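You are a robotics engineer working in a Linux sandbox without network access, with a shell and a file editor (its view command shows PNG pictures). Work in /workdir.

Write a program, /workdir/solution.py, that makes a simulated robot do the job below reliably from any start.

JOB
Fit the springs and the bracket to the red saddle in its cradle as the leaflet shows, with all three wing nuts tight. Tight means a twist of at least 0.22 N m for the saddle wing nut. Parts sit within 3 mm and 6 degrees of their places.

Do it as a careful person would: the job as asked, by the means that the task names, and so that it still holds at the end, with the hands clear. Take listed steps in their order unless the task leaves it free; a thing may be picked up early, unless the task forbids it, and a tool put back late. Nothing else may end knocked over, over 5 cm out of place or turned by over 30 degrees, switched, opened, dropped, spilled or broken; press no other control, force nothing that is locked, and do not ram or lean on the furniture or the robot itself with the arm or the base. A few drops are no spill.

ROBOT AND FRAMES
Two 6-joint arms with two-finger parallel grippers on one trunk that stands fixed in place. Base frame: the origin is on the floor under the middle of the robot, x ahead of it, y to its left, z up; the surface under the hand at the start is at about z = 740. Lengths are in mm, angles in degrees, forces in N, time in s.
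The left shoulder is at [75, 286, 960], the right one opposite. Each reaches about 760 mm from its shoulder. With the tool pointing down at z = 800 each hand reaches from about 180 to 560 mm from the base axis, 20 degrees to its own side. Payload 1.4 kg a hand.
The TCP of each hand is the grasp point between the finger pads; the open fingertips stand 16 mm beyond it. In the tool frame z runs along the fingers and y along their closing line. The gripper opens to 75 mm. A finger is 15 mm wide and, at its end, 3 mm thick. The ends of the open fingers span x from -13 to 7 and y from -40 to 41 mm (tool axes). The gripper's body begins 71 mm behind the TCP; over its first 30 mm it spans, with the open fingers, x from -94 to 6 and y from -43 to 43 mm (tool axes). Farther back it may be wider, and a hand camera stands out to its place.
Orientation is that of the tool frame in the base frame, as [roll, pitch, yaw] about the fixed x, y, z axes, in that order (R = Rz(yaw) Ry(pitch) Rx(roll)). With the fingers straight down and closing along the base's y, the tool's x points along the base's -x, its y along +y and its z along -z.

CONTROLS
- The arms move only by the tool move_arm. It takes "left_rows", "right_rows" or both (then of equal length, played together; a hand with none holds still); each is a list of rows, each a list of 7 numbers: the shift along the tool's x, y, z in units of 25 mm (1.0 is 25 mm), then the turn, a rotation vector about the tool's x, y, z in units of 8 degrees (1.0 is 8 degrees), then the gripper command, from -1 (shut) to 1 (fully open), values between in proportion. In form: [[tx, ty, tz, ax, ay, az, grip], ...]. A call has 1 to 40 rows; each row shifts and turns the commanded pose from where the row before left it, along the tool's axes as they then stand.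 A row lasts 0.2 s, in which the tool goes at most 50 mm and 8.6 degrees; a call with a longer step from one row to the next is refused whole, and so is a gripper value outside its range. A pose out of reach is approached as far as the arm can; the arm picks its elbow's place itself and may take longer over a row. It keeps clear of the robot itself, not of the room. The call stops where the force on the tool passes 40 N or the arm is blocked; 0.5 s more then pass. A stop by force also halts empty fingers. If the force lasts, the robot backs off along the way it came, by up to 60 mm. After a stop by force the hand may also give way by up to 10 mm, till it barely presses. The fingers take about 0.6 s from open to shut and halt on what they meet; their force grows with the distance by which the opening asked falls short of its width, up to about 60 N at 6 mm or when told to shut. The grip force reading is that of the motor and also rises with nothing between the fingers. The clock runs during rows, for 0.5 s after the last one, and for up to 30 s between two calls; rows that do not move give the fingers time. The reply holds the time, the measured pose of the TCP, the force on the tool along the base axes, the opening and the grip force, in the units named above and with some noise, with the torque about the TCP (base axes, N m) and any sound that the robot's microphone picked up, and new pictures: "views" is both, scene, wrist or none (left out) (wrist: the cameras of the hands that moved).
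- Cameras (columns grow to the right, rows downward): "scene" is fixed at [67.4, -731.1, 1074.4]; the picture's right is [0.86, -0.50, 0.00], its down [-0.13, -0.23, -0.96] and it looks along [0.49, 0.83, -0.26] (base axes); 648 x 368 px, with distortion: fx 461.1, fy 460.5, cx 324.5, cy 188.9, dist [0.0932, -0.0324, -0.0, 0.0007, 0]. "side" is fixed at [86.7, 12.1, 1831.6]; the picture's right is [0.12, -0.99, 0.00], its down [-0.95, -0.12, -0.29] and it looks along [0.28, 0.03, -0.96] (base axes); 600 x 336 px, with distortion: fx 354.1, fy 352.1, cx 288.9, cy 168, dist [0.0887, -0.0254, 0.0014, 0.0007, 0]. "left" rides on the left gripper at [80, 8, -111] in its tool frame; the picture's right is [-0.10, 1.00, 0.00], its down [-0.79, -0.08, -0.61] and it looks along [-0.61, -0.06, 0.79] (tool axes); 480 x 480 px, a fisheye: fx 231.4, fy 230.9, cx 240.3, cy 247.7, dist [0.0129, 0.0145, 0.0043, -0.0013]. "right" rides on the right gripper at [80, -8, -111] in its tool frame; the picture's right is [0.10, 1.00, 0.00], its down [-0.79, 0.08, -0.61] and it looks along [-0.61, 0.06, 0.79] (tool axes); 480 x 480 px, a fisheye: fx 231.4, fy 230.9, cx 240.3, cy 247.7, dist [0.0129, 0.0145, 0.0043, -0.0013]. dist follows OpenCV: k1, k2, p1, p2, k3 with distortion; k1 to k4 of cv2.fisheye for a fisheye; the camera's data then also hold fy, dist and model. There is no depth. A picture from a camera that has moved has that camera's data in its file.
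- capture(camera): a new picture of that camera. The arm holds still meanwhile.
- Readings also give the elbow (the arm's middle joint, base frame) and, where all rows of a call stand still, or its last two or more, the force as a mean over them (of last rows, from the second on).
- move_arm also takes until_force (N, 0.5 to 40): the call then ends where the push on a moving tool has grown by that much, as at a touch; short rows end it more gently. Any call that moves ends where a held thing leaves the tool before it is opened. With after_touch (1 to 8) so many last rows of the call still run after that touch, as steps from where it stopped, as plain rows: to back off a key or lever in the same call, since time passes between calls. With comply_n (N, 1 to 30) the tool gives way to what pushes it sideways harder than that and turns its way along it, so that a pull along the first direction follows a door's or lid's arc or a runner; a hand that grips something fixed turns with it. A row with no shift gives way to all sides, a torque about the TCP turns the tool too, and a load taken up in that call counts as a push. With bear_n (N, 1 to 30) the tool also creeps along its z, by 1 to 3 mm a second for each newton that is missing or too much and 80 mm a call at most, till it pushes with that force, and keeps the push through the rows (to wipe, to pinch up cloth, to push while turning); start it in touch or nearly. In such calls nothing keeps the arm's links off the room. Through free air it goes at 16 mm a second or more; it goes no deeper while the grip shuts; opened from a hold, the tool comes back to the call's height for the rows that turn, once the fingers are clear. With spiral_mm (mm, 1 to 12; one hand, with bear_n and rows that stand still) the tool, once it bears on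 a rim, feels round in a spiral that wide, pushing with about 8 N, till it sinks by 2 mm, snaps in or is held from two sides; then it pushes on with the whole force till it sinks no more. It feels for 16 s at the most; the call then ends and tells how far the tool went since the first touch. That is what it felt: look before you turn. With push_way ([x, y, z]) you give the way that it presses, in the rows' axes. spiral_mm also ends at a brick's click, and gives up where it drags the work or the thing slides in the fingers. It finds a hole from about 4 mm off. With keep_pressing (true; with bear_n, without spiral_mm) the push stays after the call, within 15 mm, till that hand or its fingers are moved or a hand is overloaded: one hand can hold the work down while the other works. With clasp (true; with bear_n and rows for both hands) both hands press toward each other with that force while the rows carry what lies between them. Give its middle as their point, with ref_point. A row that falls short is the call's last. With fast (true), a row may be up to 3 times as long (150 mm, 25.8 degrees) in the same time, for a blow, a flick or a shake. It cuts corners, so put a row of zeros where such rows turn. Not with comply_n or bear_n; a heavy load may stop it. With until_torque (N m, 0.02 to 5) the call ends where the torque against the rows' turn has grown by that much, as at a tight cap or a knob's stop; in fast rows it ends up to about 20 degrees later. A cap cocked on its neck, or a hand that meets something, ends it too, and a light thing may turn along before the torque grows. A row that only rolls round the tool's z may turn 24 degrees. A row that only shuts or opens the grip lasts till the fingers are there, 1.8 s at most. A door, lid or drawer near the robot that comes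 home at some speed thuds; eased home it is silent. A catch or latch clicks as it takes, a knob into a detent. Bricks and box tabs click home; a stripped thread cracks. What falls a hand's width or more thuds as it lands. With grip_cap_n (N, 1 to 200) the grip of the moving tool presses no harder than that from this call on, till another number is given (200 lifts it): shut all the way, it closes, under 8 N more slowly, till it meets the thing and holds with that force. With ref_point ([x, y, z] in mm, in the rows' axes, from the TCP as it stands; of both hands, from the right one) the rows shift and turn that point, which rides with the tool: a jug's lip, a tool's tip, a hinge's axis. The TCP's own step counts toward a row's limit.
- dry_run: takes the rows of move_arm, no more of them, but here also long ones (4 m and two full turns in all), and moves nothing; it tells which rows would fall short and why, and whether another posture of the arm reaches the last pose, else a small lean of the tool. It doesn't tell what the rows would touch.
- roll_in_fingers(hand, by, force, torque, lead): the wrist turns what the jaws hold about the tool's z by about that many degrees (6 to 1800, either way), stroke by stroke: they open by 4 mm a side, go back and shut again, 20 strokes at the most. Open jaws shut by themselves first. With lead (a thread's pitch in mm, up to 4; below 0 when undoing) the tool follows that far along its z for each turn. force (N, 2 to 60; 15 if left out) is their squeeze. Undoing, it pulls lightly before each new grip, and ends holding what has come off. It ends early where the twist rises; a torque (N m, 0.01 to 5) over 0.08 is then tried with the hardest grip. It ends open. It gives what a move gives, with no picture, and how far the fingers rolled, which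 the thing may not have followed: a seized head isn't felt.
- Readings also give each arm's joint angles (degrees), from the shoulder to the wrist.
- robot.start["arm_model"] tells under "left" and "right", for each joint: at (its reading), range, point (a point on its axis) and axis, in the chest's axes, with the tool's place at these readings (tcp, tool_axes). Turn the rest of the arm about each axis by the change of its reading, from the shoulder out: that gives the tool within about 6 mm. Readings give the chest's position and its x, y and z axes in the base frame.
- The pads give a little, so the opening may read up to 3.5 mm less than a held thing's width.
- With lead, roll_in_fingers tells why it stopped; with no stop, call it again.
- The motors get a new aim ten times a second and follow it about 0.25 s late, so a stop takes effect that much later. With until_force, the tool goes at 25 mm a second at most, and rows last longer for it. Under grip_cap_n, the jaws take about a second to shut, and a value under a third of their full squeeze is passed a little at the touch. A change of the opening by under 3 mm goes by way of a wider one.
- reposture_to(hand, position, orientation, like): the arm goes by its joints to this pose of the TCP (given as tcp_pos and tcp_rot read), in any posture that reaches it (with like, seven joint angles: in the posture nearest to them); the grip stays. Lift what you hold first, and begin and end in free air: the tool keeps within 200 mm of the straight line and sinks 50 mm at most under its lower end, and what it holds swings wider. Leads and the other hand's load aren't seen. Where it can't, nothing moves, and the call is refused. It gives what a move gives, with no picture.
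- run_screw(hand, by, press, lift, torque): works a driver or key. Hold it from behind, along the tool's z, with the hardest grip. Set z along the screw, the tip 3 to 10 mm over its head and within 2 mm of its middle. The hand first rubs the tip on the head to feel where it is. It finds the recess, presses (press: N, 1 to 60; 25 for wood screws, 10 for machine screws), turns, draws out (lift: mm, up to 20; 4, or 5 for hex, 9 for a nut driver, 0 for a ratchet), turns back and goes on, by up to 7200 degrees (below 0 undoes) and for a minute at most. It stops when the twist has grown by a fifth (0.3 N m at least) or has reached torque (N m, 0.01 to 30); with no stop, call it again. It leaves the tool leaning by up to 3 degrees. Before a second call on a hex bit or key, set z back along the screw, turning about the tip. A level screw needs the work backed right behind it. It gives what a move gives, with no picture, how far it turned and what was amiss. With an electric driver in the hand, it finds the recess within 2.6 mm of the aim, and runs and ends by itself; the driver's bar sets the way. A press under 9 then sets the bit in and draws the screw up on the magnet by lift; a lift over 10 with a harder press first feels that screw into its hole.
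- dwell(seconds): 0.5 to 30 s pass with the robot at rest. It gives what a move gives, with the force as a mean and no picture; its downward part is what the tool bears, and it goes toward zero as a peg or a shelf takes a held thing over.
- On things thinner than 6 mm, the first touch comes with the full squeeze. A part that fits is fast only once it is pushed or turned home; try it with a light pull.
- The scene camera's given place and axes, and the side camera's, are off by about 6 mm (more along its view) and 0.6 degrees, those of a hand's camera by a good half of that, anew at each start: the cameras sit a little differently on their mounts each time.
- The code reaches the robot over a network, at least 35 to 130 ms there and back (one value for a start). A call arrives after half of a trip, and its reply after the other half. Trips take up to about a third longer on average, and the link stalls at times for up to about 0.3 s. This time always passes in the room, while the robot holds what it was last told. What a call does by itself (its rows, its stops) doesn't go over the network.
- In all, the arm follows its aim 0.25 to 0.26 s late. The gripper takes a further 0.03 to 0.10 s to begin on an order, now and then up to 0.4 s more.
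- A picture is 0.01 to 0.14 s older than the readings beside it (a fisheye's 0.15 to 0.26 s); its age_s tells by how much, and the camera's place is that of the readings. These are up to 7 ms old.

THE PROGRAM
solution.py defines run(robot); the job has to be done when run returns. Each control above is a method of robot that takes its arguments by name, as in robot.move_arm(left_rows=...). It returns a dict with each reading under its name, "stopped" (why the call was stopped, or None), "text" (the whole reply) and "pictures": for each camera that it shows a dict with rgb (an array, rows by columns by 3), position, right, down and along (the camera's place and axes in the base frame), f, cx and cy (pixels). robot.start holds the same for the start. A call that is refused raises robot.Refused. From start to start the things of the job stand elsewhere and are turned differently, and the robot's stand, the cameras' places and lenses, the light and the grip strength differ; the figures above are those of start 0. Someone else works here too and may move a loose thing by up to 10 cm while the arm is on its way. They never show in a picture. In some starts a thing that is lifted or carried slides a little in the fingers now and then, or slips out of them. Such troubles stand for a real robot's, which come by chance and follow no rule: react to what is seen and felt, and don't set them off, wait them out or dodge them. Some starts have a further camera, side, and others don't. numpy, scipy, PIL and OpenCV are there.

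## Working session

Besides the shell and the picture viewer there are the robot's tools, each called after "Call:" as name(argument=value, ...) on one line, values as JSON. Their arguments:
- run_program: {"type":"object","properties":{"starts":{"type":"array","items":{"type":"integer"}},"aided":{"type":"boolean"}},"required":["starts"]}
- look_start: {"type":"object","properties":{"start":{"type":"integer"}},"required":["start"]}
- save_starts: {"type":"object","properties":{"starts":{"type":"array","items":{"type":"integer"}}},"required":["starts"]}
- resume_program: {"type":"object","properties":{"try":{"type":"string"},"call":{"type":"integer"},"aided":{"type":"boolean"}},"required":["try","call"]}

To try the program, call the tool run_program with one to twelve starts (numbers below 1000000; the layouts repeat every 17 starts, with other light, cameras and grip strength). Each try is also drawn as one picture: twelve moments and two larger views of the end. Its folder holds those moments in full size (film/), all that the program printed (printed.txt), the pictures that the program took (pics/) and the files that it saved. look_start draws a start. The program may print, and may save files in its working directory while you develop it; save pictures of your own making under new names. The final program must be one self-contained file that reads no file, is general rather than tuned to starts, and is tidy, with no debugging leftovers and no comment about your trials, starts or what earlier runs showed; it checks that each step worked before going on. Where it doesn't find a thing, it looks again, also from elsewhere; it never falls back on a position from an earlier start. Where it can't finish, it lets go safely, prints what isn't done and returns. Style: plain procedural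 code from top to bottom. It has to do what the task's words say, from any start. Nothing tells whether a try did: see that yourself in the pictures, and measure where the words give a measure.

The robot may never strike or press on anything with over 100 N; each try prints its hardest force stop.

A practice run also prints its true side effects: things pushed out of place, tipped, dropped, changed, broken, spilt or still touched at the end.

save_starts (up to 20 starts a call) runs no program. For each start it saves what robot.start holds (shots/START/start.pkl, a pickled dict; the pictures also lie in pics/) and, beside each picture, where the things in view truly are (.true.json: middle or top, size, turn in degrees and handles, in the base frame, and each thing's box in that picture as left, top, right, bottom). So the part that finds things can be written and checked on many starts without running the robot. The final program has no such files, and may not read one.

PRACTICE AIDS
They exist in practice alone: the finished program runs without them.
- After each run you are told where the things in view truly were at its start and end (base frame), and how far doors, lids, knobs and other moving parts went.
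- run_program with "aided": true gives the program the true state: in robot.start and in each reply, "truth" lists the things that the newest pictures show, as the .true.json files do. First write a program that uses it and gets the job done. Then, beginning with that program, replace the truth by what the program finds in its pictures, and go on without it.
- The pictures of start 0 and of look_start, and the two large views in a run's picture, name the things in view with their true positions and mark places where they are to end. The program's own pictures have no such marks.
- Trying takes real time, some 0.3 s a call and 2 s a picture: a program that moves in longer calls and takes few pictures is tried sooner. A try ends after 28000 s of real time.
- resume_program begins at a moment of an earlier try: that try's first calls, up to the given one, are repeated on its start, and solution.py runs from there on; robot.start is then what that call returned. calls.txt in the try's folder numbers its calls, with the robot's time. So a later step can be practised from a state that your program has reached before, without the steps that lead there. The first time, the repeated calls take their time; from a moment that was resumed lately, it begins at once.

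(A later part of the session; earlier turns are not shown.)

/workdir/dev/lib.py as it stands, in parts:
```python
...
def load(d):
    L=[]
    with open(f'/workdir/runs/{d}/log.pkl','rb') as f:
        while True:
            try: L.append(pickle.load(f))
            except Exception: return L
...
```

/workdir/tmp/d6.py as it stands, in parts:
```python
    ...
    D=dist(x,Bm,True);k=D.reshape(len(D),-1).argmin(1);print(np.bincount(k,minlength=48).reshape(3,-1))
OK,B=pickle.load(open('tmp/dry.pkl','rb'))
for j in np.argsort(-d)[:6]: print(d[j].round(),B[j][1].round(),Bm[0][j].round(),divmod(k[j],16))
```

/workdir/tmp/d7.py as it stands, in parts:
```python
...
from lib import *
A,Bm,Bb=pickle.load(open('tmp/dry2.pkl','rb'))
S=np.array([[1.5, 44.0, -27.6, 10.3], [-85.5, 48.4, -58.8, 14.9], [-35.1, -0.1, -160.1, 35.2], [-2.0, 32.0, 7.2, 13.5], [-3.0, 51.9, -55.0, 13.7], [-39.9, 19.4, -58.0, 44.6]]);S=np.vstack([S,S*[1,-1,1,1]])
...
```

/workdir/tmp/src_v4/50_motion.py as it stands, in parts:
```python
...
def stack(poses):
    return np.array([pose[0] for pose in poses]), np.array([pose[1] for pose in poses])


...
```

```bash
cd /workdir; export OMP_NUM_THREADS=1 OPENBLAS_NUM_THREADS=1; cat > tmp/d10.py <<'E'
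import sys; sys.path.insert(0,'dev')
from lib import *
from scipy.optimize import least_squares
A,Bm,Bb=pickle.load(open('tmp/dry2.pkl','rb'))
x00=np.r_[152,840,30,32, 80,0,-111,32, -85,46,-59,25, -35,0,-160,45, -2,32,7,23, -3,50,-55,24, -40,30,-58,42]
def dist(x,K,parts=False):
    X0,Z0,rb,ru=x[:4];S=x[4:].reshape(-1,4).copy();S[0,1]=-8;S=np.vstack([S,S[1:]*[1,-1,1,1]])
    X=K[0][:,None]+S[:,:3]@np.swapaxes(K[1],1,2)
    e=np.stack([X[...,0]-X0,X[...,2]-Z0],-1)
    d1=np.linalg.norm(np.maximum(e,0),axis=-1)
    def cap(a,b):
        a=a[:,None];b=b[:,None];t=np.clip(((X-a)*(b-a)).sum(-1)/((b-a)**2).sum(-1),0,1);return np.linalg.norm(X-a-t[...,None]*(b-a),axis=-1)
    d2=cap(K[2][:,0],K[2][:,0]-[0,0,130])-rb;d3=cap(K[2][:,1],K[2][:,2])-ru
    D=np.stack([d1,d2,d3],1)-S[:,3]
    return D if parts else D.min((1,2))
dA=dist(x00,A);i=(dA<18)&(dA>-8)&(A[0][:,1]>-390);A2=[a[i] for a in A];print(i.sum())
def f(x):
    d=dist(x,Bm);return np.r_[np.where(d>0,d*1.5,d*.3),np.minimum(dist(x,A2),0)*.2,(x-x00)*.4]
r=least_squares(f,x00,max_nfev=40);x=r.x.round()
print(r.cost,x[:4]);print(x[4:].reshape(-1,4).round(1).tolist())
d=dist(x,Bm);print('B',np.percentile(d,[0,1,10,50,90,97,99,100]),'ok',np.percentile(dist(x,A2),[0,.1,1]))
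D=dist(x,Bm,True);k=D.reshape(len(D),-1).argmin(1);print(np.bincount(k,minlength=33).reshape(3,-1))
OK,B=pickle.load(open('tmp/dry.pkl','rb'))
for j in np.argsort(-d)[:10]: print(d[j].round(),B[j][1].round(),Bm[0][j].round(),divmod(k[j],11))
E
python tmp/d10.py; cat src/70_survey.py; grep -n "PLINTH\|joint_room\|raised(" src/*.py
```

```text
3229
1013.9677171752891 [174. 878.  60.  58.]
[[89.0, -0.0, -125.0, 1.0], [-86.0, 52.0, -57.0, 0.0], [-34.0, 0.0, -150.0, 27.0], [4.0, 42.0, 3.0, 0.0], [5.0, 53.0, -54.0, 0.0], [-41.0, 31.0, -62.0, 17.0]]
B [-17.   -11.36  -2.62   0.     0.     0.78   1.75   3.66] ok [-14.79 -10.79  -5.24]
[[148  85   9 227  46  17  51   0 187  56  23]
 [ 19   1   0   0   0   0   2   0   0   0   0]
 [ 75   5   0   1  14   3   2   0   0   3   3]]
4.0 [ 27. -14. 146.  38.   8.  18.] [ 230. -227.  856.] (2, 0)
4.0 [-14. -30. 148.  60. -22. -70.] [ 190. -308.  883.] (2, 4)
3.0 [-21. -41. 169.   9.  16.  -4.] [ 236. -420.  860.] (1, 0)
3.0 [ 16.  -1. 147.  40.  -2.  20.] [ 191. -242.  821.] (2, 0)
2.0 [ -7.  -4. 140.  54.  -2. -12.] [ 189. -320.  858.] (2, 0)
2.0 [ 36. -11. 156.  22.  20.  18.] [ 224. -236.  813.] (1, 0)
2.0 [-43. -12. 141.  72. -38. -42.] [ 178. -302.  914.] (2, 0)
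2.0 [ 51. -18. 136.  83.   6. -94.] [ 171. -261.  928.] (2, 1)
2.0 [ 43.  39. 113.  58.  18.  87.] [ 235. -149.  765.] (0, 0)
2.0 [  9.  -1. 147.  35.  33.  17.] [ 230. -353.  834.] (2, 0)
# ---------------------------------------------------------------- looking round
# Postures of the left arm that look down from high up; the right arm mirrors them.
HIGH_VIEWS = np.array([[-50.0, 20, 85, 60, 0, 0], [-55, 27, 80, 62, -20, 60], [-15, 25, 78, 55, 20, -60],
                       [-10, 10, 95, 60, 0, 0]])
# Closer views, as (x and y in the saddle's frame, distance, tilt, lean to the side, roll).
CLOSE_VIEWS = {"right": [(-90, -450, 190, 0, 0, 0), (40, -470, 200, 10, 15, -50), (200, -400, 190, 20, 0, 0),
                         (220, -290, 190, 20, -10, 35), (60, -300, 170, 10, 0, 0), (0, -330, 190, 0, 20, 70),
                         (-110, -300, 170, 0, -15, -60), (-120, -160, 180, 10, 0, 0), (30, -190, 190, 20, -10, -30),
                         (0, -60, 220, 25, 10, 30)],
               "left": [(0, 330, 230, 0, 0, 0), (20, 300, 230, 15, -15, -60), (0, 80, 200, 0, 15, 60),
                        (40, 60, 190, 20, 0, 0), (-120, 40, 190, 0, -10, -40), (0, -60, 200, 5, -20, -60),
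                        (-120, -130, 180, 0, 0, 0), (10, -150, 190, 20, 10, 40), (-70, -280, 190, 15, 0, 0),
                        (50, -280, 200, 25, -10, -25)]}
# The share of a part's outline that has to show for it to count as clearly seen.
CLEARLY_SEEN = 0.38


def view_posture(hand, target, distance, tilt, side=0, roll=0):
    """The posture nearest to the wished view of the target, or None."""
    heading = heading_to(hand, target)
    sight = rot([0, -15, 0]) @ UP
    costs, poses = [], []
    for more in range(-10, 51, 5):
        for share in (1, 0.5, 0):
            axes = rot(heading * UP) @ rot([side * share, 0, 0]) @ pointing(0, tilt + more, roll * share)
            for farther in range(0, 200, 15):
                costs.append(abs(more) / 10 + farther / 30 + 3 * (1 - share))
                poses.append((target - axes @ (MOUNT[hand][0] + sight * (distance + farther)), axes))
    poses = stack(poses)
    free = (joint_room(hand, poses) > 5) & (np.minimum(*clearance(poses, FULL_OPENING)) > 22)
    free &= rigid_postures(hand, poses)[:, 2] > STRETCHED_ELBOW - 5
    best = np.where(free, costs, np.inf).argmin()
    return posture(hand, (poses[0][best], poses[1][best])) if free.any() else None


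def look_at(robot, hand, target, *view):
    """A list with the picture of the target from this view, empty if the arm can't take it."""
    goal = view_posture(hand, target, *view)
    if goal is None or not travel(robot, hand, goal, FULL_OPENING):
        return []
    return [take_picture(robot, hand)]


def stack_top(stud):
    """The height up to which the fitted parts cover the stud."""
    return max([PAN_TOP] + [SEATS["washer"] if part["kind"] == "bracket" else SEATS[part["kind"]] + height_of(part["kind"])
                            for part in parts if "stud" in part and (part["stud"] == stud or part["kind"] == "bracket")])


def studs_outline(eye):
    """The edges of the studs' ends, as far as no part hides them."""
    outline = []
    for stud in range(3):
        top = np.r_[STUDS[stud], STUD_TOP]
        points, tangents, outward, channel = part_outline("stud", eye - top)[0]
        bare = points[:, 2] > max(stack_top(stud) - STUD_TOP, -25)
        outline.append((points[bare] + top, tangents[bare], outward[bare], channel))
    return outline


def place_bench(pictures):
    rough = find_saddle(pictures)
    if rough:
        pose, _ = fit_pose(saddle_outline, rough, pictures, [20, 20, 5, 1e-3, 1e-3, 5], [8, 4, 2, 1.5])
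        bench["saddle"] = pose[0] * [1, 1, 0], pose[1]
        bench["frame"] = pose[0] * [1, 1, 0], np.eye(3)
        map_bench()
    return rough


def close_views(robot, offset=0):
    map_obstacles(wary=True)
    return [picture for hand, views in CLOSE_VIEWS.items() for x, y, *view in views
            for picture in look_at(robot, hand, apply(bench["frame"], [x + offset, y + offset, TABLE_TOP]), *view)]


def survey(robot):
    """Look at the bench from many sides, calibrate the arms and find the saddle. Returns the pictures."""
    pictures = []
    for hand, other, mirror in (("left", "right", 1), ("right", "left", [-1, 1, 1, 1, -1, -1])):
        play(robot, other, paced(other, [arms[other]["aim"], PARKED[other]]))
        for goal in HIGH_VIEWS * mirror:
            play(robot, hand, paced(hand, [arms[hand]["aim"], goal]))
            pictures.append(take_picture(robot, hand))
    if not place_bench(calibrate(pictures, match_features(pictures), (10, 5, 2, 1))):
        return None
    pictures += close_views(robot)
    matches = match_features(pictures)
    place_bench(calibrate(pictures, matches, (10, 5, 2, 1)))
    pictures = calibrate(pictures, matches, (3, 1.5, 0.7, 0.4, 0.4), height_at)
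    if not place_bench(pictures):
        return None
    near = [p for p in pictures if np.linalg.norm(p["camera"][0] - bench["frame"][0] - STUD_TOP * UP) < 330]
    bench["saddle"], _ = fit_pose(studs_outline, bench["saddle"], near, [3, 3, 1e-3, 1e-3, 1e-3, 1], [4, 3, 2, 1.5])
    bench["rest"] = bench["saddle"]
    return pictures


def forget(*gone):
    parts[:] = [part for part in parts if all(part is not other for other in gone)]


def note_parts(pictures, place=None):
    """Add the parts that the pictures show, round the place or anywhere, to those that are known."""
    found = [] if any(part["kind"] == "bracket" for part in parts) else find_bracket(pictures)
    for part in parts + found:
        if part["kind"] == "bracket" or "stud" in part:
            explain(pictures, part)
    found += find_parts(pictures, [kind for kind in COUNTS if kind != "bracket" and still_needed(kind)], place)
    for part in found:
        part["checked"] = place is not None and np.linalg.norm((middle(part) - place)[:2]) < 40
        near = 16 if part["checked"] or part["support"] > CLEARLY_SEEN else 30
        same = [other for other in parts if "stud" not in other and np.linalg.norm(middle(other) - middle(part)) < near]
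        if part["checked"] or all(part["support"] > other["support"] for other in same):
            forget(*same)
            parts.append(part)
            log('  found', part['kind'], middle(part), 'tilt', tilt_of(part), 'sup', part['support'], 'area', part.get('area'))
    for kind in COUNTS:
        forget(*(part for part in loose_parts(kind)[still_needed(kind):] if part["support"] < CLEARLY_SEEN))
    map_obstacles()


@cache
def viewpoints(hand):
    """Tool poses all round the origin, from which the hand's camera sees it, and the camera's places."""
    sights = [rot([aside, up, 0]) @ UP for aside, up in ((0, -15), (0, 5), (-30, -14), (30, -14))]
    poses, eyes = [], []
    for heading, tilt, spin, sight in product(range(0, 360, 20), (20, 35, 50, 63), range(-120, 121, 30), sights):
        axes = pointing(heading, tilt, spin) @ swing(sight, UP)
        for distance in (125, 150, 180, 220, 270, 330):
            eyes.append(-distance * axes @ sight)
            poses.append((eyes[-1] - axes @ MOUNT[hand][0], axes))
    return stack(poses), np.array(eyes)


def look_round(robot, hand, place, count):
    """Pictures of a place from near by, and from as many sides as can be."""
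    poses, eyes = viewpoints(hand)
    poses = shifted(poses, place)
    q = rigid_postures(hand, poses)
    choices = np.flatnonzero((joint_room(hand, poses) > 6) & (q[:, 2] > STRETCHED_ELBOW))
    choices = choices[np.minimum(*clearance((poses[0][choices], poses[1][choices]), FULL_OPENING)) > 18]
    lines = place + eyes[choices, None] * np.linspace(0.2, 1, 30)[:, None]
    hidden = (height_at(lines, bench["blocks"]) > lines[..., 2] - 8).any(1)
    q, eyes = q[choices], eyes[choices]
    cost = np.linalg.norm(eyes, axis=1) + 150 * hidden + np.abs(q[:, 4:]) @ [0.4, 0.15]
    pictures = []
    for _ in range(min(count, len(choices))):
        best = (cost + 0.4 * np.abs(q - arms[hand]["q"]).max(1)).argmin()
        cost += 2.2 * np.maximum(70 - angle(eyes, eyes[best]), 0)
        if travel(robot, hand, posture(hand, (poses[0][choices[best]], poses[1][choices[best]])), FULL_OPENING):
            pictures.append(take_picture(robot, hand))
    return pictures


def look_closely(robot, place):
    """Look at a place from several sides and note the parts round it."""
    log('LOOK', place)
    map_obstacles(wary=True)
    place = np.r_[place[:2], BOARD_TOP + 8]
    note_parts(look_round(robot, nearest_hand(place), place, 4), place)


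def look_again(robot, part):
    forget(part)
    look_closely(robot, middle(part))


def still_needed(kind):
    return COUNTS[kind] - sum(part["kind"] == kind and "stud" in part for part in parts)


def search(robot, kind, offset):
    """Look over the whole bench anew for parts of this kind."""
    log('SEARCH', kind)
    forget(*(part for other in COUNTS if other == kind or not still_needed(other) for part in loose_parts(other)))
    note_parts(close_views(robot, offset))


def loose_parts(kind):
    """The loose parts of this kind, the most clearly seen first."""
    return sorted((part for part in parts if part["kind"] == kind and "stud" not in part), key=lambda part: -part["support"])


src/30_bench.py:17:PLINTH_FRONT, PLINTH_TOP = 143.0, 895.0
src/30_bench.py:48:    heights[x + bench["frame"][0][0] < PLINTH_FRONT] = PLINTH_TOP
src/50_motion.py:41:def joint_room(hand, poses):
src/50_motion.py:198:def raised(hand, q, by):
src/50_motion.py:217:    ways_out = [[raised(hand, q, by) for by in lifts] for q in (start, goal)]
src/60_plan.py:62:    room = np.minimum(joint_room(hand, poses), joint_room(hand, shifted(poses, rise * UP)))
src/60_plan.py:102:                if joint_room(hand, poses).max() < 0:
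src/70_survey.py:30:    free = (joint_room(hand, poses) > 5) & (np.minimum(*clearance(poses, FULL_OPENING)) > 22)
src/70_survey.py:141:    choices = np.flatnonzero((joint_room(hand, poses) > 6) & (q[:, 2] > STRETCHED_ELBOW))
src/80_handle.py:77:        tool = tool if joint_room(hand, tool) > 0 else grip["tool"]
```

```bash
cd /workdir; cat src/80_handle.py src/85_fit.py src/90_job.py; cat dev/rec.py
```

```text
# ---------------------------------------------------------------- taking a part and setting it down

def spot_part(kind, pose, picture, tilting, sag=False):
    """The pose of a part that the picture shows near this one, or None. A spring's outline is too
    blurred to tell small shifts."""
    give = [tilting, tilting, 3 if kind in ("nut", "bracket") else 1e-3]
    found, support = spot(partial(part_outline, kind), pose, np.mean(BANDS[kind][1:]) * UP, picture, 8, give, sag)
    log('  spot', kind, found[0] - pose[0], rotvec(found[1] @ pose[1].T), 'sup', support, true_miss(kind, found))
    if kind == "spring" and np.linalg.norm(found[0] - pose[0]) < 4:
        return pose if support > 0.18 else None
    return found if support > 0.3 else None


def see_loose(part, picture):
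    """Touch up a loose part's place. Returns whether the picture shows it there, or a close look just has."""
    found = spot_part(part["kind"], part["pose"], picture, 1e-3)
    part["pose"] = found or part["pose"]
    return found is not None or part["checked"]


def held_pose(hand):
    return compose(tool_pose(hand), arms[hand]["held"]["hold"])


def holding(hand, pose):
    """The tool's pose when the held part is at this one."""
    return compose(pose, invert(arms[hand]["held"]["hold"]))


def still_held(hand):
    return arms[hand]["width"] > 1 and abs(arms[hand]["width"] + 1 - arms[hand]["held"]["width"]) < 5.5


def see_held(hand, picture):
    """Measure how the part sits in the fingers, where it may have slid. Returns whether it shows there."""
    held = arms[hand]["held"]
    tilting = 1.5 if held["kind"] == "bracket" else 1e-3 if held["level"] else 3
    found = spot_part(held["kind"], compose(picture["tool"], held["hold"]), picture, tilting, True)
    if found:
        held["hold"] = compose(invert(picture["tool"]), found)
    return found is not None and still_held(hand)


def headroom(kind, pose, tool):
    """How far the tool has to rise for the fingers to be well clear of a part."""
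    return max(apply(pose, skin(kind, 5))[:, 2].max() - apply(tool, TIP * UP)[2] + 18, HOVER + 5)


def let_go(robot, hand, opening, rise):
    """Open the fingers where they stand and lift them off."""
    relax(robot, hand)
    arms[hand]["held"] = None
    relax(robot, hand, opening=opening)
    glide(robot, hand, shifted(tool_pose(hand), rise * UP))


def reach_down(robot, hand, tool, press):
    """Lower the open fingers to this pose, if need be till they press on the bench, and shut them."""
    settle(robot, hand, shifted(tool, 15 * UP), 3)
    settle(robot, hand, shifted(tool, 8 * UP), 1.5)
    glide(robot, hand, shifted(tool, -3 * bool(press) * UP), 20)
    if press:
        follow(robot, hand, [shifted(tool, -3 * UP)], -2 * UP)
    log('  down', tool_pose(hand)[0] - tool[0], arms[hand]['force'], 'trim', arms[hand]['trim'])
    relax(robot, hand, -press * UP)
    set_fingers(robot, hand, 0)


def take(robot, part, grip):
    """Pick a part up. If that fails, the hand ends empty and the part is looked for again."""
    hand, from_part = grip["hand"], compose(invert(part["pose"]), grip["tool"])
    rise = headroom(part["kind"], part["pose"], grip["tool"])
    if not travel(robot, hand, posture(hand, shifted(grip["tool"], rise * UP)), grip["opening"]):
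        failed_grips.append(grip["tool"])
    elif see_loose(part, take_picture(robot, hand)):
        tool = compose(part["pose"], from_part)
        tool = tool if joint_room(hand, tool) > 0 else grip["tool"]
        reach_down(robot, hand, tool, grip["press"])
        log('  shut', arms[hand]['width'], grip['width'], tool_pose(hand)[0] - tool[0], arms[hand]['force'])
        position, axes = compose(invert(tool_pose(hand)), compose(tool, grip["hold"]))
        hold = np.array([position[0], grip["hold"][0][1], position[2]]), axes
        arms[hand]["held"] = dict(grip, kind=part["kind"], hold=hold, tool=tool, level=stands_level(part))
        if still_held(hand):
            glide(robot, hand, shifted(tool, HOVER * UP))
            log('  lifted', tool_pose(hand)[0] - tool[0], arms[hand]['force'], arms[hand]['width'])
            arms[hand]["held"]["level"] &= see_held(hand, take_picture(robot, hand))
            if still_held(hand):
                forget(part)
                map_obstacles()
                return True
            if arms[hand]["width"] > 1:
                glide(robot, hand, tool, 20)
        failed_grips.append(tool)
        let_go(robot, hand, max(grip["opening"], arms[hand]["width"] + 6), rise)
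    look_again(robot, part)
    return False


def lose(robot, hand):
    """The part has left the fingers: look for it under the hand."""
    log('LOST')
    place = held_pose(hand)[0]
    let_go(robot, hand, arms[hand]["held"]["opening"], max(STUD_TOP + 15 - place[2], 5))
    look_closely(robot, place)


def carry(robot, hand, tool):
    """Take the held part through free air. Returns whether it is still in the fingers."""
    for _ in range(2):
        if travel(robot, hand, posture(hand, tool)) or not still_held(hand):
            break
    return still_held(hand)


def set_down(robot, hand, stud):
    """Stand the held part on the bench within easy reach, or else put it back where it was."""
    held = arms[hand]["held"]
    kind = held["kind"]
    if not still_held(hand):
        return lose(robot, hand)
    tool = staging(kind, [held], stud)[2] or held["tool"]
    log('SET DOWN', kind, tool[0], posture(hand, tool))
    if not carry(robot, hand, shifted(tool, HOVER * UP)):
        return lose(robot, hand)
    glide(robot, hand, shifted(tool, 7 * UP))
    glide(robot, hand, shifted(tool, -3 * UP), 20)
    part = {"kind": kind, "pose": held_pose(hand), "support": 1.0, "checked": False}
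    log('  set', part['pose'][0], tilt_of(part), arms[hand]['force'])
    let_go(robot, hand, held["opening"], headroom(kind, part["pose"], tool))
    if angle(part["pose"][1][:, 2], UP) < 8 and held["level"]:
        parts.append(dict(part, pose=toppled(kind, part["pose"], height_at(part["pose"][0]))))
        return map_obstacles()
    return look_closely(robot, middle(part))


def rake(robot, part, hand, tool, way):
    """Drag a part toward the arm with the shut fingertips."""
    log('RAKE', part['kind'], middle(part), posture(hand, tool), apply(tool, TIP * UP) - middle(part), 'tilt', angle(tool[1][:, 2], -UP))
    failed_grips.append(tool)
    if travel(robot, hand, posture(hand, shifted(tool, HOVER * UP))):
        set_fingers(robot, hand, 0)
        settle(robot, hand, shifted(tool, 12 * UP), 2)
        glide(robot, hand, shifted(tool, -3 * UP), 15)
        log('  landed', tool_pose(hand)[0] - tool[0], arms[hand]['force'])
        take_picture(robot, hand)#DEV
        follow(robot, hand, straight(tool, shifted(tool, RAKE * way - 3 * UP), 20), -3 * UP)
        log('  raked', tool_pose(hand)[0] - tool[0], arms[hand]['force'])
        take_picture(robot, hand)#DEV
        let_go(robot, hand, 0, HOVER + 10)
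    forget(part)
    look_closely(robot, middle(part) + 0.6 * RAKE * way)


# ---------------------------------------------------------------- fitting a part to the saddle

def hidden_by(picture, part):
    """The picture without what this part covers."""
    return dict(picture, open=picture["open"] & ~cv2.dilate(silhouette(picture, part), np.ones((3, 3))))


def see_saddle(pictures, spread=(1, 1, 0.5, 1e-3, 1e-3, 0.3)):
    """The saddle's pose, from its rim and the studs' ends; it can shift a little in its cradle."""
    pose, support = fit_pose(lambda eye: saddle_outline(eye) + studs_outline(eye), bench["rest"], pictures, spread, [6, 4, 2, 1.5])
    log('  saddle', pose[0] - bench['rest'][0], rotvec(pose[1])[2], 'sup', support)
    return pose if support > 0.2 else bench["rest"]


def see_stud(hand, picture):
    """Find the studs anew, as this hand sees them from here past the part that it holds."""
    held = arms[hand]["held"]
    bench["saddle"] = see_saddle([hidden_by(picture, {"kind": held["kind"], "pose": compose(picture["tool"], held["hold"])})])


def on_stud(hand, stud, axes, rise, slide=0.0, tip=0.0):
    """The tool's pose with the held part's hole so high over the stud's top, slid toward its low
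    side, and tipped by this share of its angle."""
    held = arms[hand]["held"]
    hole, low, by = held["threading"]
    level = stud_top(stud) + axes @ (slide * low - hole) + rise * UP, axes
    return holding(hand, tipped(level, hole, low, tip * by))


def hole_offset(hand, stud):
    return apply(tool_pose(hand), working_point(hand)) - stud_top(stud)


def catch_stud(robot, hand, stud, at, depth, tip=0.0):
    """Land the tipped part on the stud and wiggle it along till the stud meets the low side of its
    hole; then level it and let it sink. Returns whether it went down over the stud."""
    beside = LANDING[arms[hand]["held"]["kind"]]
    settle(robot, hand, at(11, beside, 1), 3)
    settle(robot, hand, at(6, beside, 1), 1.2)
    glide(robot, hand, at(-6, beside, 1), 15)
    landed, back = max(hole_offset(hand, stud)[2], -5), at(0)[0] - at(0, 1)[0]
    log('  landed', hole_offset(hand, stud) @ np.c_[-back, np.cross(back, UP), UP], arms[hand]['force'], 'trim', arms[hand]['trim'])
    rows = np.arange(37)
    sink, slide, tips, pull, wiggle, press = (np.interp(rows, [0, 27, 35, 36], stages) for stages in (
        [2, 2, 6.5, 6.5], [beside, 0, 0, 0], [1, 1, tip, tip], [0.5, 3.8, 2.7, 1.1], [1.9, 1.9, 0.8, 0], [1.1, 1.1, 1.8, 1.8]))
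    pushes = np.c_[pull, wiggle * np.sin(1.3 * rows), press] @ [back, np.cross(UP, back), -UP]
    follow(robot, hand, list(map(at, landed - sink, slide, tips)), pushes)
    log('  level', hole_offset(hand, stud) @ np.c_[-back, np.cross(back, UP), UP], arms[hand]['force'])
    if np.linalg.norm(hole_offset(hand, stud)[:2]) > 10:
        return False
    glide(robot, hand, shifted(at(-depth, 0, tip), hole_offset(hand, stud) * [0.5, 0.5, 0]), 15, push=-UP)
    log('  sunk', hole_offset(hand, stud), arms[hand]['force'])
    return hole_offset(hand, stud)[2] < -5.5


def rub(robot, hand, home, force):
    """Rub the held part to and fro under a light press, so that it works its way down to its seat."""
    pose = np.r_[home[0][:2], tool_pose(hand)[0][2] - 1], home[1]
    sweeps = np.vstack([np.outer(np.sin(np.linspace(0, 2 * np.pi, 11)[1:]), way) for way in np.eye(3)[:2]])
    follow(robot, hand, [pose] * len(sweeps), force * sweeps - 1.8 * UP)
    log('  rubbed', tool_pose(hand)[0] - home[0], arms[hand]['force'], arms[hand]['width'])


def fit_tube(robot, hand, stud, at):
    """Lower the spring or the spacer round the stud, and rub it onto the pad's boss."""
    seat = SEATS["spring"] - STUD_TOP
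    settle(robot, hand, at(5), 2)
    settle(robot, hand, at(seat + 20), 3)
    if hole_offset(hand, stud)[2] > -15:
        return False
    settle(robot, hand, at(seat + 12), 1.2)
    glide(robot, hand, at(seat - 1), 25)
    log('  lowered', hole_offset(hand, stud) - seat * UP, arms[hand]['force'], arms[hand]['width'])
    for _ in range(3):
        rub(robot, hand, at(seat), 3.5)
        if hole_offset(hand, stud)[2] < seat + 0.5:
            break
    return True


def fit_ring(robot, hand, stud, at):
    if not catch_stud(robot, hand, stud, at, 13):
        return False
    kind = arms[hand]["held"]["kind"]
    seat = SEATS[kind] - STUD_TOP
    home = shifted(at(seat - 1), hole_offset(hand, stud) * [0.5, 0.5, 0])
    for force in (1.5, 2.5, 3.5):
        glide(robot, hand, home, 35)
        log('  lowered', hole_offset(hand, stud) - seat * UP, arms[hand]['force'], arms[hand]['width'])
        if hole_offset(hand, stud)[2] < seat + 2:
            break
        rub(robot, hand, home, force)
    return hole_offset(hand, stud)[2] < -3.5 - height_of(kind)


def fit_bracket(robot, hand, stud, at):
    """Catch the nose stud, then swing the bracket about it till the rear holes drop over theirs."""
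    seat = SEATS["bracket"] - STUD_TOP
    if not catch_stud(robot, hand, stud, at, -seat, 0.42):
        return False
    offset, back = hole_offset(hand, stud) * [0.5, 0.5, 0], at(0)[0] - at(0, 1)[0]

    def swung(tip, by):
        return turned(shifted(at(seat, 0, tip), offset), by * UP, stud_top(stud))

    for pull, tip in ((1.5, 0.23), (0, 0.17)):
        swings = [swung(tip, 4 * min(1, 0.4 + t / 2) * np.sin(2 * np.pi * t)) for t in np.linspace(0, 2, 33)]
        follow(robot, hand, [swung(0.32, 0)] + swings, pull * back - UP)
        glide(robot, hand, swung(-0.05, 0), 15, push=-UP)
        holes = apply(held_pose(hand), np.c_[STUDS - POST, np.zeros(3)])
        log('  rear', (holes - [stud_top(i) for i in range(3)]).ravel(), arms[hand]['force'], arms[hand]['torque'])
        if holes[:, 2].max() < stud_top(stud)[2] - 7.5:
            return True
    return False


def fit_nut(robot, hand, stud, at):
    """Press the nut on the stud and give it a part of a turn. It has taken if it holds against a light pull."""
    settle(robot, hand, at(10), 3)
    settle(robot, hand, at(5), 0.8)
    glide(robot, hand, at(-6), 15)
    landed, axis = shifted(tool_pose(hand), -UP), held_pose(hand)[0]
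    log('  landed', hole_offset(hand, stud), arms[hand]['force'])
    turn = [turned(landed, -by * UP, axis) for by in np.linspace(0, NUT_START, 12)]
    follow(robot, hand, turn, -2.5 * UP)
    pressed = tool_pose(hand)
    log('  turned', hole_offset(hand, stud), arms[hand]['force'], arms[hand]['torque'])
    glide(robot, hand, shifted(pressed, 11 * UP), 15)
    taken = arms[hand]["force"][2] < -3
    log('  pulled', tool_pose(hand)[0][2] - pressed[0][2], arms[hand]['force'])
    glide(robot, hand, pressed, 15)
    if not taken:
        follow(robot, hand, turn[::-1])
    return taken


def in_seat(kind, stud, yaw):
    """A part as it sits when it has been put on the stud."""
    place = np.r_[POST if kind == "bracket" else STUDS[stud], STUD_TOP if kind == "nut" else SEATS[kind]]
    axes = bench["rest"][1] if kind == "bracket" else rot(yaw * UP)
    return {"kind": kind, "pose": (apply(bench["rest"], place), axes), "stud": stud}


def seated(part, pictures):
    """How clearly the pictures show the part in its seat, and not riding beside and above it; 1 is clear enough."""
    kind, seat = part["kind"], part["pose"]
    outline = partial(part_outline, kind)
    if kind in ("spring", "spacer"):
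        shifts = np.array([by * (way + UP) for by in (0, 1, 3.5, 5, 6.5) for way in circle(1 + int(6 * by))])
        match, near = edge_match(outline, seat, pictures, shifts), shifts[:, 2] < 2
        log('  seat', kind, 'match', match[near].max(), match[~near].max(), true_miss(kind, seat))
        return min(match[near].max() / 0.33, 1.16 + 4 * (match[near].max() - match[~near].max()))
    spin, support_needed, tilt_allowed = (5, 0.3, 2) if kind == "bracket" else (1e-3, 0.42, 6)
    pose, support = fit_pose(outline, seat, pictures, [2, 2, 2, 3, 3, spin], [4, 3, 2, 1.5])
    off, tilt = pose[0] - seat[0], angle(pose[1][:, 2], UP)
    log('  seat', kind, off, 'tilt', tilt, 'sup', support, true_miss(kind, seat))
    return min(support / support_needed, 2 - max(np.linalg.norm(off[:2]) / 3, off[2] / 3, tilt / tilt_allowed))


def see_fitted(robot, hand, part):
    """Look at a fitted part and the saddle from two sides. Returns how clearly the part is seated."""
    map_obstacles(wary=True)
    pictures = look_round(robot, hand, np.maximum(middle(part), [-np.inf, -np.inf, 790]), 2)
    rest = bench["saddle"] = bench["rest"] = see_saddle(pictures, [2, 2, 1e-3, 1e-3, 1e-3, 1])
    for picture in pictures:
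        picture["camera"] = compose(compose(rest, invert(see_saddle([picture]))), picture["camera"])
    part.update(in_seat(part["kind"], part["stud"], yaw_of(part["pose"])))
    return seated(part, pictures)


def take_back(robot, hand, held, tool, rise):
    """Grip a part again where the fingers let it go. Returns whether it was there."""
    if travel(robot, hand, posture(hand, shifted(tool, rise * UP)), held["opening"]):
        reach_down(robot, hand, tool, 0)
        arms[hand]["held"] = held
        if still_held(hand):
            return True
        let_go(robot, hand, held["opening"], rise)
    return False


def put_on(robot, hand, stud):
    """Fit the held part on its stud. If that fails, the part ends on the bench and the hand empty."""
    held, clarity_needed = arms[hand]["held"], 1.0
    kind = held["kind"]
    fit = {"spring": fit_tube, "spacer": fit_tube, "bracket": fit_bracket, "nut": fit_nut}.get(kind, fit_ring)
    map_obstacles(stud_top(stud))
    score, (_, axes) = fitting(hand, kind, held["hold"], held["opening"], stud)
    map_obstacles()
    held["threading"] = threading(kind, held["hold"])
    log('PUT ON', kind, stud, score, posture(hand, on_stud(hand, stud, axes, 0)))
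    ready = np.isfinite(score) and carry(robot, hand, on_stud(hand, stud, axes, 28))
    for aside in np.vstack([np.zeros((2, 3)), 2.5 * circle(4)]) if ready else ():
        glide(robot, hand, on_stud(hand, stud, axes, 17, 0, 1), 60)
        picture = take_picture(robot, hand)
        if not see_held(hand, picture):
            break
        see_stud(hand, picture)
        axes = bench["saddle"][1] if kind == "bracket" else axes
        if fit(robot, hand, stud, lambda *place: shifted(on_stud(hand, stud, axes, *place), aside)) or not still_held(hand):
            tool, pose = tool_pose(hand), held_pose(hand)
            rise = max(headroom(kind, pose, tool), STUD_TOP + 18 - apply(tool, TIP * UP)[2])
            let_go(robot, hand, held["opening"], rise)
            part = in_seat(kind, stud, yaw_of(pose))
            parts.append(part)
            clarity = float(tighten(robot, part)) if kind == "nut" else see_fitted(robot, hand, part)
            log('FITTED' if clarity >= clarity_needed else 'NOT FITTED', kind, stud, clarity, true_miss(kind, part['pose']))
            again = kind != "nut" and clarity < clarity_needed and take_back(robot, hand, held, tool, rise)
            clarity_needed *= 0.72
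            if not again and clarity > clarity_needed:
                return True
            forget(part)
            if not again:
                look_closely(robot, stud_top(stud))
                return False
        log('  RETRY')
        relax(robot, hand)
        glide(robot, hand, shifted(tool_pose(hand), (18 - hole_offset(hand, stud)[2]) * UP), 30)
    bench["saddle"] = bench["rest"]
    held["level"] = False
    map_obstacles()
    set_down(robot, hand, stud)
    return False


# ---------------------------------------------------------------- tightening a wing nut
# Twists (N m) at the wrist: the most that a free nut needs, the one that ends a stroke, and the one
# that a tight nut has to bear.
FREE, SNUG, TIGHT = 0.13, 0.2, 0.45


def pull_tight(robot, hand, axis, most):
    """Twist the gripped nut on in small steps, till it is tight or runs free. Returns the last twist."""
    start = tool_pose(hand)
    for by in np.arange(1.2, max(most, 5), 1.2):
        follow(robot, hand, [turned(start, -by * UP, axis)] * 2)
        twist = arms[hand]["torque"][2]
        log('    twist', by, rotvec(tool_pose(hand)[1] @ start[1].T)[2], arms[hand]['torque'], arms[hand]['width'])
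        if twist > TIGHT or (by > 3 and twist < FREE):
            break
    relax(robot, hand)
    return twist


def tighten(robot, nut):
    """Run the nut down stroke by stroke and pull it tight. Returns whether it is down and took the twist."""
    stud, plan = nut["stud"], wrenching(nut["stud"])
    log('TIGHTEN', stud, plan)
    if plan is None:
        return False
    hand, tilt, least, greatest = plan
    wings, run_down, twist, setbacks = yaw_of(nut["pose"]), NUT_START, 0.0, 0

    def place():
        return stud_top(stud) - min(run_down * PITCH / 360, STUD_TOP - SEATS["nut"]) * UP

    def hand_yaw():
        return least + (yaw_of((None, tool_pose(hand)[1] @ pointing(least, tilt).T)) + 90) % 360 - 90

    def sweep(end, step):
        return [over_nut(place(), yaw, tilt) for yaw in np.linspace(hand_yaw(), end, int(abs(end - hand_yaw()) / step) + 2)[1:]]

    def square_to_wings():
        return min(greatest + 25 - (greatest + 25 - wings) % 90, greatest + 4)

    first = over_nut(place(), square_to_wings(), tilt)
    if not any(travel(robot, hand, posture(hand, shifted(first, (HOVER + 5) * UP)), NUT_OPENING) for _ in range(2)):
        return False
    glide(robot, hand, first)
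    for stroke in range(50):
        width = set_fingers(robot, hand, 0)
        start = hand_yaw()
        off = tool_pose(hand)[0] - over_nut(place(), start, tilt)[0]#DEV
        askew = (wings - start - 90 * (width > 28) + 90) % 180 - 90
        if twist < SNUG:
            step = 3 if run_down + start - least > 4.9 * 360 else 8.2
            stopped = not follow(robot, hand, sweep(least, step), -0.5 * UP, until_torque=SNUG)
            twist = SNUG if stopped else arms[hand]["torque"][2]
            log('  stroke', stroke, 'w', width, arms[hand]['width'], 'askew', askew, 'by', start - hand_yaw(), 'short', hand_yaw() - least, 'turns', (run_down + start - hand_yaw()) / 360, off, arms[hand]['force'], arms[hand]['torque'][2])
        if twist >= SNUG:
            twist = pull_tight(robot, hand, place(), min(hand_yaw() - least, 40))
        run_down += start - hand_yaw()
        wings = hand_yaw() + 90 * (width > 28) + askew * (abs(askew) < 25)
        tight = twist > TIGHT and arms[hand]["width"] > 12 and run_down > 4 * 360
        setbacks += width < 12 or twist > TIGHT
        set_fingers(robot, hand, NUT_OPENING)
        if tight or setbacks > 2 or run_down > 10 * 360:
            break
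        follow(robot, hand, sweep(square_to_wings(), 8.2))
    glide(robot, hand, shifted(tool_pose(hand), (HOVER + 5) * UP))
    nut["pose"], bench["saddle"] = (place(), rot(wings * UP)), bench["rest"]
    take_picture(robot, hand); log('TIGHT' if tight else 'NOT TIGHT', true_miss('nut', nut['pose']))#DEV
    return tight


# ---------------------------------------------------------------- the job
# The leaflet's steps, as (part, stud).
STEPS = ([("pad", stud) for stud in range(3)] + [("spring", 0), ("spring", 1), ("spacer", NOSE)]
         + [("cup", 0), ("cup", 1), ("bracket", NOSE)] + list(product(("washer", "nut"), range(3))))


def make_room(robot, part, stud):
    """Bring a part that the fingers can't take nearer, or else clear away what stands round it."""
    plan = part["kind"] != "bracket" and raking(part)
    if plan:
        return rake(robot, part, *plan)
    others = [other for other in parts if other is not part and "stud" not in other]
    for other in sorted(others, key=lambda other: np.linalg.norm(middle(other) - middle(part)) - 4 * middle(other)[2])[:3]:
        grip = plan_for(other, stud, -50)[1]
        if grip:
            log('CLEAR', other['kind'], middle(other))
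            return take(robot, other, grip) and set_down(robot, grip["hand"], stud)
    return look_again(robot, part)


def fit_part(robot, kind, stud):
    """Get a part of this kind onto the stud. Returns whether it is there."""
    detour, offsets = 8.5, [0, 40, -40]
    for part in parts:
        part["checked"] = False
    for attempt in range(1, 24):
        if not loose_parts(kind) or attempt % 10 == 0:
            if not offsets:
                break
            search(robot, kind, offsets.pop(0))
            continue
        plans = [(*plan_for(part, stud, detour), part) for part in loose_parts(kind)[:still_needed(kind)]]
        score, grip, direct, part = max(plans, key=lambda plan: plan[0])
        log('PLAN', kind, stud, middle(part), 'tilt', tilt_of(part), *([grip['hand'], 'grip', grip['score'], 'lean', np.degrees(np.arcsin(-grip['tool'][1][2, 0])), 'w', grip['width'], direct, score] if grip else []))
        if not part["checked"] and not (part["support"] > CLEARLY_SEEN and stands_level(part)):
            look_again(robot, part)
        elif grip is None:
            make_room(robot, part, stud)
        elif take(robot, part, grip):
            if direct and put_on(robot, grip["hand"], stud):
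                return True
            if not direct:
                set_down(robot, grip["hand"], stud)
                detour += 6
    return False


def prepare(robot):
    take_readings(robot.start)
    for hand in HANDS:
        set_aim(robot, hand, arms[hand]["q"])
    pictures = survey(robot)
    if pictures:
        dump(kind='cal', error={h: arms[h]['error'] for h in HANDS}, frame=bench['frame'], saddle=bench['saddle'])
        note_parts(pictures)
    return bool(pictures)


def main(robot):
    todo = list(STEPS)
    if prepare(robot):
        checkpoint(todo)
        while todo and fit_part(robot, *todo[0]):
            todo.pop(0)
            checkpoint(todo)
        for hand in HANDS:
            travel(robot, hand, PARKED[hand], FULL_OPENING)
    if todo:
        print("Not done:", ", ".join(f"{kind} on stud {stud + 1}" for kind, stud in todo))
    log('LEFT', len(todo))
# dev recorder: wraps the robot, logs every call to log.pkl (append mode) and log.txt
import pickle, time, traceback, types
np.set_printoptions(suppress=True, precision=2, linewidth=250)
REC = {'n': 0, 'clock': 0, 'truth': [], 't0': time.time(), 'pics': 0}
LIMIT, STEP_LIMIT, RESUME = 7600, 330, None
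def log(*a):
    with open('log.txt', 'a') as f: print('[%d %.0f]' % (REC['n'], REC['clock']), *[('%.2f' % x if isinstance(x, (float, np.floating)) else x) for x in a], file=f)
def dump(**e):
    with open('log.pkl', 'ab') as f: pickle.dump(dict(e, n=REC['n']), f)
def note_truth(T):
    for t in T or []:
        REC['truth'] = [k for k in REC['truth'] if not (k['name'] == t['name'] and np.abs(np.array(k['centre']) - t['centre']).max() < 8)] + [t]
_take_picture, _play = take_picture, play
def take_picture(robot, hand):
    p = _take_picture(robot, hand); REC['pics'] += 1; p['n'] = REC['n']
    dump(kind='pic', hand=hand, shot=REC['shot'], q=p['q'], slack=p['slack'], width=p['width'], truth=REC['now'], error=arms[hand]['error'].copy())
    return p
def play(robot, hand, path, opening=None, **o):
    r = _play(robot, hand, path, opening, **o)
    dump(kind='move', hand=hand, **{k: arms[hand][k] for k in ('q', 'aim', 'width', 'force', 'torque')})
    return r
def recorded(robot):
    def wrap(name):
        def f(**k):
            if time.time() - REC['t0'] > LIMIT or REC['n'] - REC.get('mark', 0) > STEP_LIMIT: raise TimeoutError('dev cap')
            r = getattr(robot, name)(**k); REC['n'] += 1; REC['last'] = r
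            REC['clock'] = r.get('clock', REC['clock'])
            if name == 'capture':
                REC['shot'] = r['pictures'][k['camera']]; REC['now'] = r.get('truth'); note_truth(r.get('truth'))
            elif r.get('stopped'): log('STOPPED', r['stopped'])
            if name not in ('capture', 'dry_run'):
                for l in r['text'].split('\n'):
                    if 'sound' in l or 'thud' in l or 'click' in l or 'crack' in l or 'short' in l: log('TEXT', l)
            return r
        return f
    note_truth(robot.start.get('truth'))
    return types.SimpleNamespace(start=robot.start, Refused=robot.Refused, **{n: wrap(n) for n in ('move_arm', 'capture', 'dwell', 'roll_in_fingers', 'reposture_to', 'dry_run')})
def run(robot):
    if RESUME: resume(*RESUME)
    try: main(recorded(robot))
    except TimeoutError: log('CAP')
    except Exception: log(traceback.format_exc()); print(traceback.format_exc()[-600:])
    log('END real %.0f s, pics %d, cpu %d s, mem %d MB' % (time.time() - REC['t0'], REC['pics'], time.process_time(), __import__('resource').getrusage(0).ru_maxrss / 1000))
KIND={'rubber pad':'pad','coil spring':'spring','nose spacer':'spacer','spring cup':'cup','saddle bracket':'bracket','saddle washer':'washer','saddle wing nut':'nut'}
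def true_miss(kind,pose):
    c=apply(pose,[0,-22.5*(kind=='bracket'),height_of(kind)/2]);T=[t for t in REC.get('now') or [] if KIND.get(t['name'])==kind]
    if not T: return ''
    t=min(T,key=lambda t:np.linalg.norm(t['centre']-c))
    return 'TRUE %s z%d t%d/%.0f'%((t['centre']-c).round().astype(int).tolist(),t['foot_top_z'][0],t['tilt'],tilt_of(dict(kind=kind,pose=pose)))
def checkpoint(todo):
    REC['mark']=REC['n']
    dump(kind='state',arms=arms,parts=parts,todo=todo,bench={k:bench[k] for k in ('frame','saddle','rest')})
def resume(run,n):
    global prepare
    with open(f'/workdir/runs/{run}/log.pkl','rb') as f:
        while True:
            e=pickle.load(f)
            if e['kind']=='state' and e['n']==n: break
    arms.update(e['arms']);parts[:]=e['parts'];STEPS[:]=e['todo'];bench.update(e['bench']);map_bench();map_obstacles();REC['n']=REC['mark']=n
    dump(kind='cal', error={h: arms[h]['error'] for h in HANDS}, frame=bench['frame'], saddle=bench['saddle'])
    prepare=lambda robot:True
```

```bash
cd /workdir; export OMP_NUM_THREADS=1 OPENBLAS_NUM_THREADS=1; cat > tmp/d10.py <<'E'
import sys; sys.path.insert(0,'dev')
from lib import *
from scipy.optimize import least_squares
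A,Bm,Bb=pickle.load(open('tmp/dry2.pkl','rb'))
x00=np.r_[146,838,30,32, 85,-8,-105, 85,-8,-130, -85,46,-59, -35,15,-160, -2,32,7, -3,50,-55]
def dist(x,K,parts=False):
    X0,Z0,rb,ru=x[:4];S=x[4:].reshape(-1,3).copy();S=np.vstack([S,S*[1,-1,1]])
    X=K[0][:,None]+S[:,:3]@np.swapaxes(K[1],1,2)
    e=np.stack([X[...,0]-X0,X[...,2]-Z0],-1)
    d1=np.linalg.norm(np.maximum(e,0),axis=-1)
    def cap(a,b):
        a=a[:,None];b=b[:,None];t=np.clip(((X-a)*(b-a)).sum(-1)/((b-a)**2).sum(-1),0,1);return np.linalg.norm(X-a-t[...,None]*(b-a),axis=-1)
    d2=cap(K[2][:,0],K[2][:,0]-[0,0,130])-rb;d3=cap(K[2][:,1],K[2][:,2])-rb
    D=np.stack([d1,d2,d3],1)-30
    return D if parts else D.min((1,2))
dA=dist(x00,A);i=(dA<18)&(dA>-8)&(A[0][:,1]>-390);A2=[a[i] for a in A];print(i.sum())
def f(x):
    d=dist(x,Bm);return np.r_[np.where(d>0,d*1.5,d*.4),np.minimum(dist(x,A2),0)*.3,(x-x00)*.4]
r=least_squares(f,x00,max_nfev=40);x=r.x.round()
print(r.cost,x[:4]);print(x[4:].reshape(-1,3).round(1).tolist())
d=dist(x,Bm);print('B',np.percentile(d,[0,1,10,50,90,97,99,100]),'ok',np.percentile(dist(x,A2),[0,.1,1]))
D=dist(x,Bm,True);k=D.reshape(len(D),-1).argmin(1);print(np.bincount(k,minlength=36).reshape(3,-1))
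OK,B=pickle.load(open('tmp/dry.pkl','rb'))
for j in np.argsort(-d)[:10]: print(d[j].round(),B[j][1].round(),Bm[0][j].round(),divmod(k[j],12))
E
python tmp/d10.py; cat dev/t_plan.py; cat dev/seg.py dev/brief.py
```

```text
3551
4570.083329417713 [151. 854.  35.  32.]
[[80.0, -4.0, -128.0], [81.0, -6.0, -129.0], [-81.0, 45.0, -59.0], [-37.0, 16.0, -160.0], [-4.0, 31.0, -2.0], [-5.0, 47.0, -54.0]]
B [-30.   -25.57 -10.14  -3.04   0.88   2.48   3.77   7.53] ok [-15.92 -12.97  -7.98]
[[ 15  62  90   1 171 104  23  46  59   1 158 116]
 [  0   8   1   0   0   0   0   9   2   0   0   0]
 [  0  48   6   0   0  17   0  32   3   0   0   5]]
8.0 [ 47. -26. 159.  26.  20.  30.] [ 204. -198.  839.] (0, 5)
6.0 [ -4. -23. 145.  68.   4.  95.] [ 179. -276.  883.] (2, 11)
6.0 [-14. -30. 148.  60. -22. -70.] [ 190. -308.  883.] (2, 5)
5.0 [ 36. -11. 156.  22.  20.  18.] [ 224. -236.  813.] (1, 1)
5.0 [ 12.  -6. 151.  42.  -5. -92.] [ 221. -295.  815.] (0, 2)
4.0 [ 27. -14. 146.  38.   8.  18.] [ 230. -227.  856.] (2, 1)
4.0 [-43. -10. 149.  41.  -5.  75.] [ 223. -373.  838.] (0, 8)
4.0 [ -2. -30. 144.  70.   3. -91.] [ 180. -356.  907.] (2, 2)
4.0 [ 43.  39. 113.  58.  18.  87.] [ 235. -149.  765.] (0, 1)
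4.0 [-29.  15. 148.  16.   8.  25.] [ 220. -392.  756.] (0, 1)
# the whole job's planning on the parts that earlier runs found, with parts moved as planned
import sys;sys.path.insert(0,'dev')
from lib import *
import lib
R=[r for r in sorted(os.listdir('runs')) if r[:3] in('013','014')]
A=sys.argv[1:]
for d in (R[int(A[0])::2] if A[0] in '01' else A):
    L=run_log(d);S=[e for e in L if e['kind']=='state'];del L
    if not S: continue
    parts[:]=[p for p in S[0]['parts'] if p['support']>.3];bench.update(S[0]['bench']);map_bench();map_obstacles();out=[];t0=time.time();n=0
    def move(part,grip,stud):
        forget(part);map_obstacles();sc,_,tool=staging(part['kind'],[grip],stud)
        if tool is None: out.append('NOSPOT');tool=grip['tool']
        pose=compose(tool,grip['hold']);c=apply(pose,height_of(part['kind'])/2*UP);z=height_at(c)
        parts.append(dict(part,pose=toppled(part['kind'],pose,z),support=1));map_obstacles()
        if part['kind'] in TWO_WAY and parts[-1]['pose'][1][2,2]<0: parts[-1]['pose']=compose(parts[-1]['pose'],(height_of(part['kind'])*UP,rot([180,0,0])))
        return '%s%d'%({740:'T',749:'B',752:'C',758:'P'}.get(z,'?'),reach_to(nearest_hand(stud_top(stud)),c))+('t%d'%tilt_of(parts[-1]) if tilt_of(parts[-1])>1 else '')+'w'*int(grip['width']<5)
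    for kind,stud in STEPS:
        detour=8.5;o=''
        for a in range(7):
            if not loose_parts(kind): o+=' none';break
            sc,grip,direct,part=max([(*plan_for(p,stud,detour),p) for p in loose_parts(kind)[:still_needed(kind)]],key=lambda p:p[0])
            if grip is None:
                r=raking(part)
                if r: part['pose']=shifted(part['pose'],45*r[2]);map_obstacles();o+=' rake'
                else: o+=' STUCK%s t%d'%(middle(part).round(),tilt_of(part));break
            elif direct: break
            else: o+=' '+move(part,grip,stud);detour+=6;n+=1
        else: o+=' LIVELOCK'
        if loose_parts(kind): forget(part)
        parts.append(in_seat(kind,stud,0));map_obstacles()
        if kind=='nut' and not wrenching(stud): o+=' NOWRENCH'
        if o: out.append('%s%d:%s'%(kind[:3],stud,o))
    print(d[4:],'L%d'%(int(d[9:])%17),n,'%.0fs'%(time.time()-t0),'; '.join(out),flush=True)
# python dev/seg.py RUN from to [regex] [width]
import sys,re,signal;signal.signal(signal.SIGPIPE,signal.SIG_DFL)
for l in open(f'/workdir/runs/{sys.argv[1]}/log.txt'):
    m=re.match(r'\[(\d+) \d+\] *',l)
    if not m or not int(sys.argv[2])<=int(m[1])<=int(sys.argv[3]) or (len(sys.argv)>4 and not re.search(sys.argv[4],l)): continue
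    l=re.sub(r'-?\d+\.\d*',lambda m:('%.0f'%float(m[0]) if abs(float(m[0]))>=40 else '%.1f'%float(m[0]) if abs(float(m[0]))>=1 else m[0].replace('0.','.',1).rstrip('.-') or '0'),l[m.end():])
    print(m[1],re.sub(r'\[ | \]',lambda m:m[0].strip(),re.sub(r' +',' ',l.rstrip()))[:int(sys.argv[5]) if len(sys.argv)>5 else 150])
import sys,re
for d in sys.argv[1:]:
    o=[]
    for l in open(f'/workdir/runs/{d}/log.txt'):
        w=l.replace('[',' ').replace(']',' ').split()
        if len(w)<3: continue
        k=w[2]
        if k=='PLAN': o.append(' %s:%s%s%s'%(w[0],w[3][:3],w[4],'' if 'True' in w else '>' if 'False' in w else '?'))
        elif k=='FITTED': o.append('+')
        elif k=='END': o.append(' END %ss/%ss'%(w[1],w[4]))
        elif k in('CAP','RETRY','LOOK','NOT','LOST','RAKE','CLEAR','SEARCH','STOPPED','SET','TIGHTEN','Traceback','TIGHT','LEFT'): o.append({'RETRY':'r','LOOK':'L','NOT':'N','SET':'d','TIGHTEN':'t','TIGHT':'T','LEFT':' left%s'%w[-1],'STOPPED':'' if 'torque' in l else '!'}.get(k,'(%s)'%k))
    print(d[4:],re.sub('r{3,}',lambda m:'r%d'%len(m[0]),''.join(o)))
```

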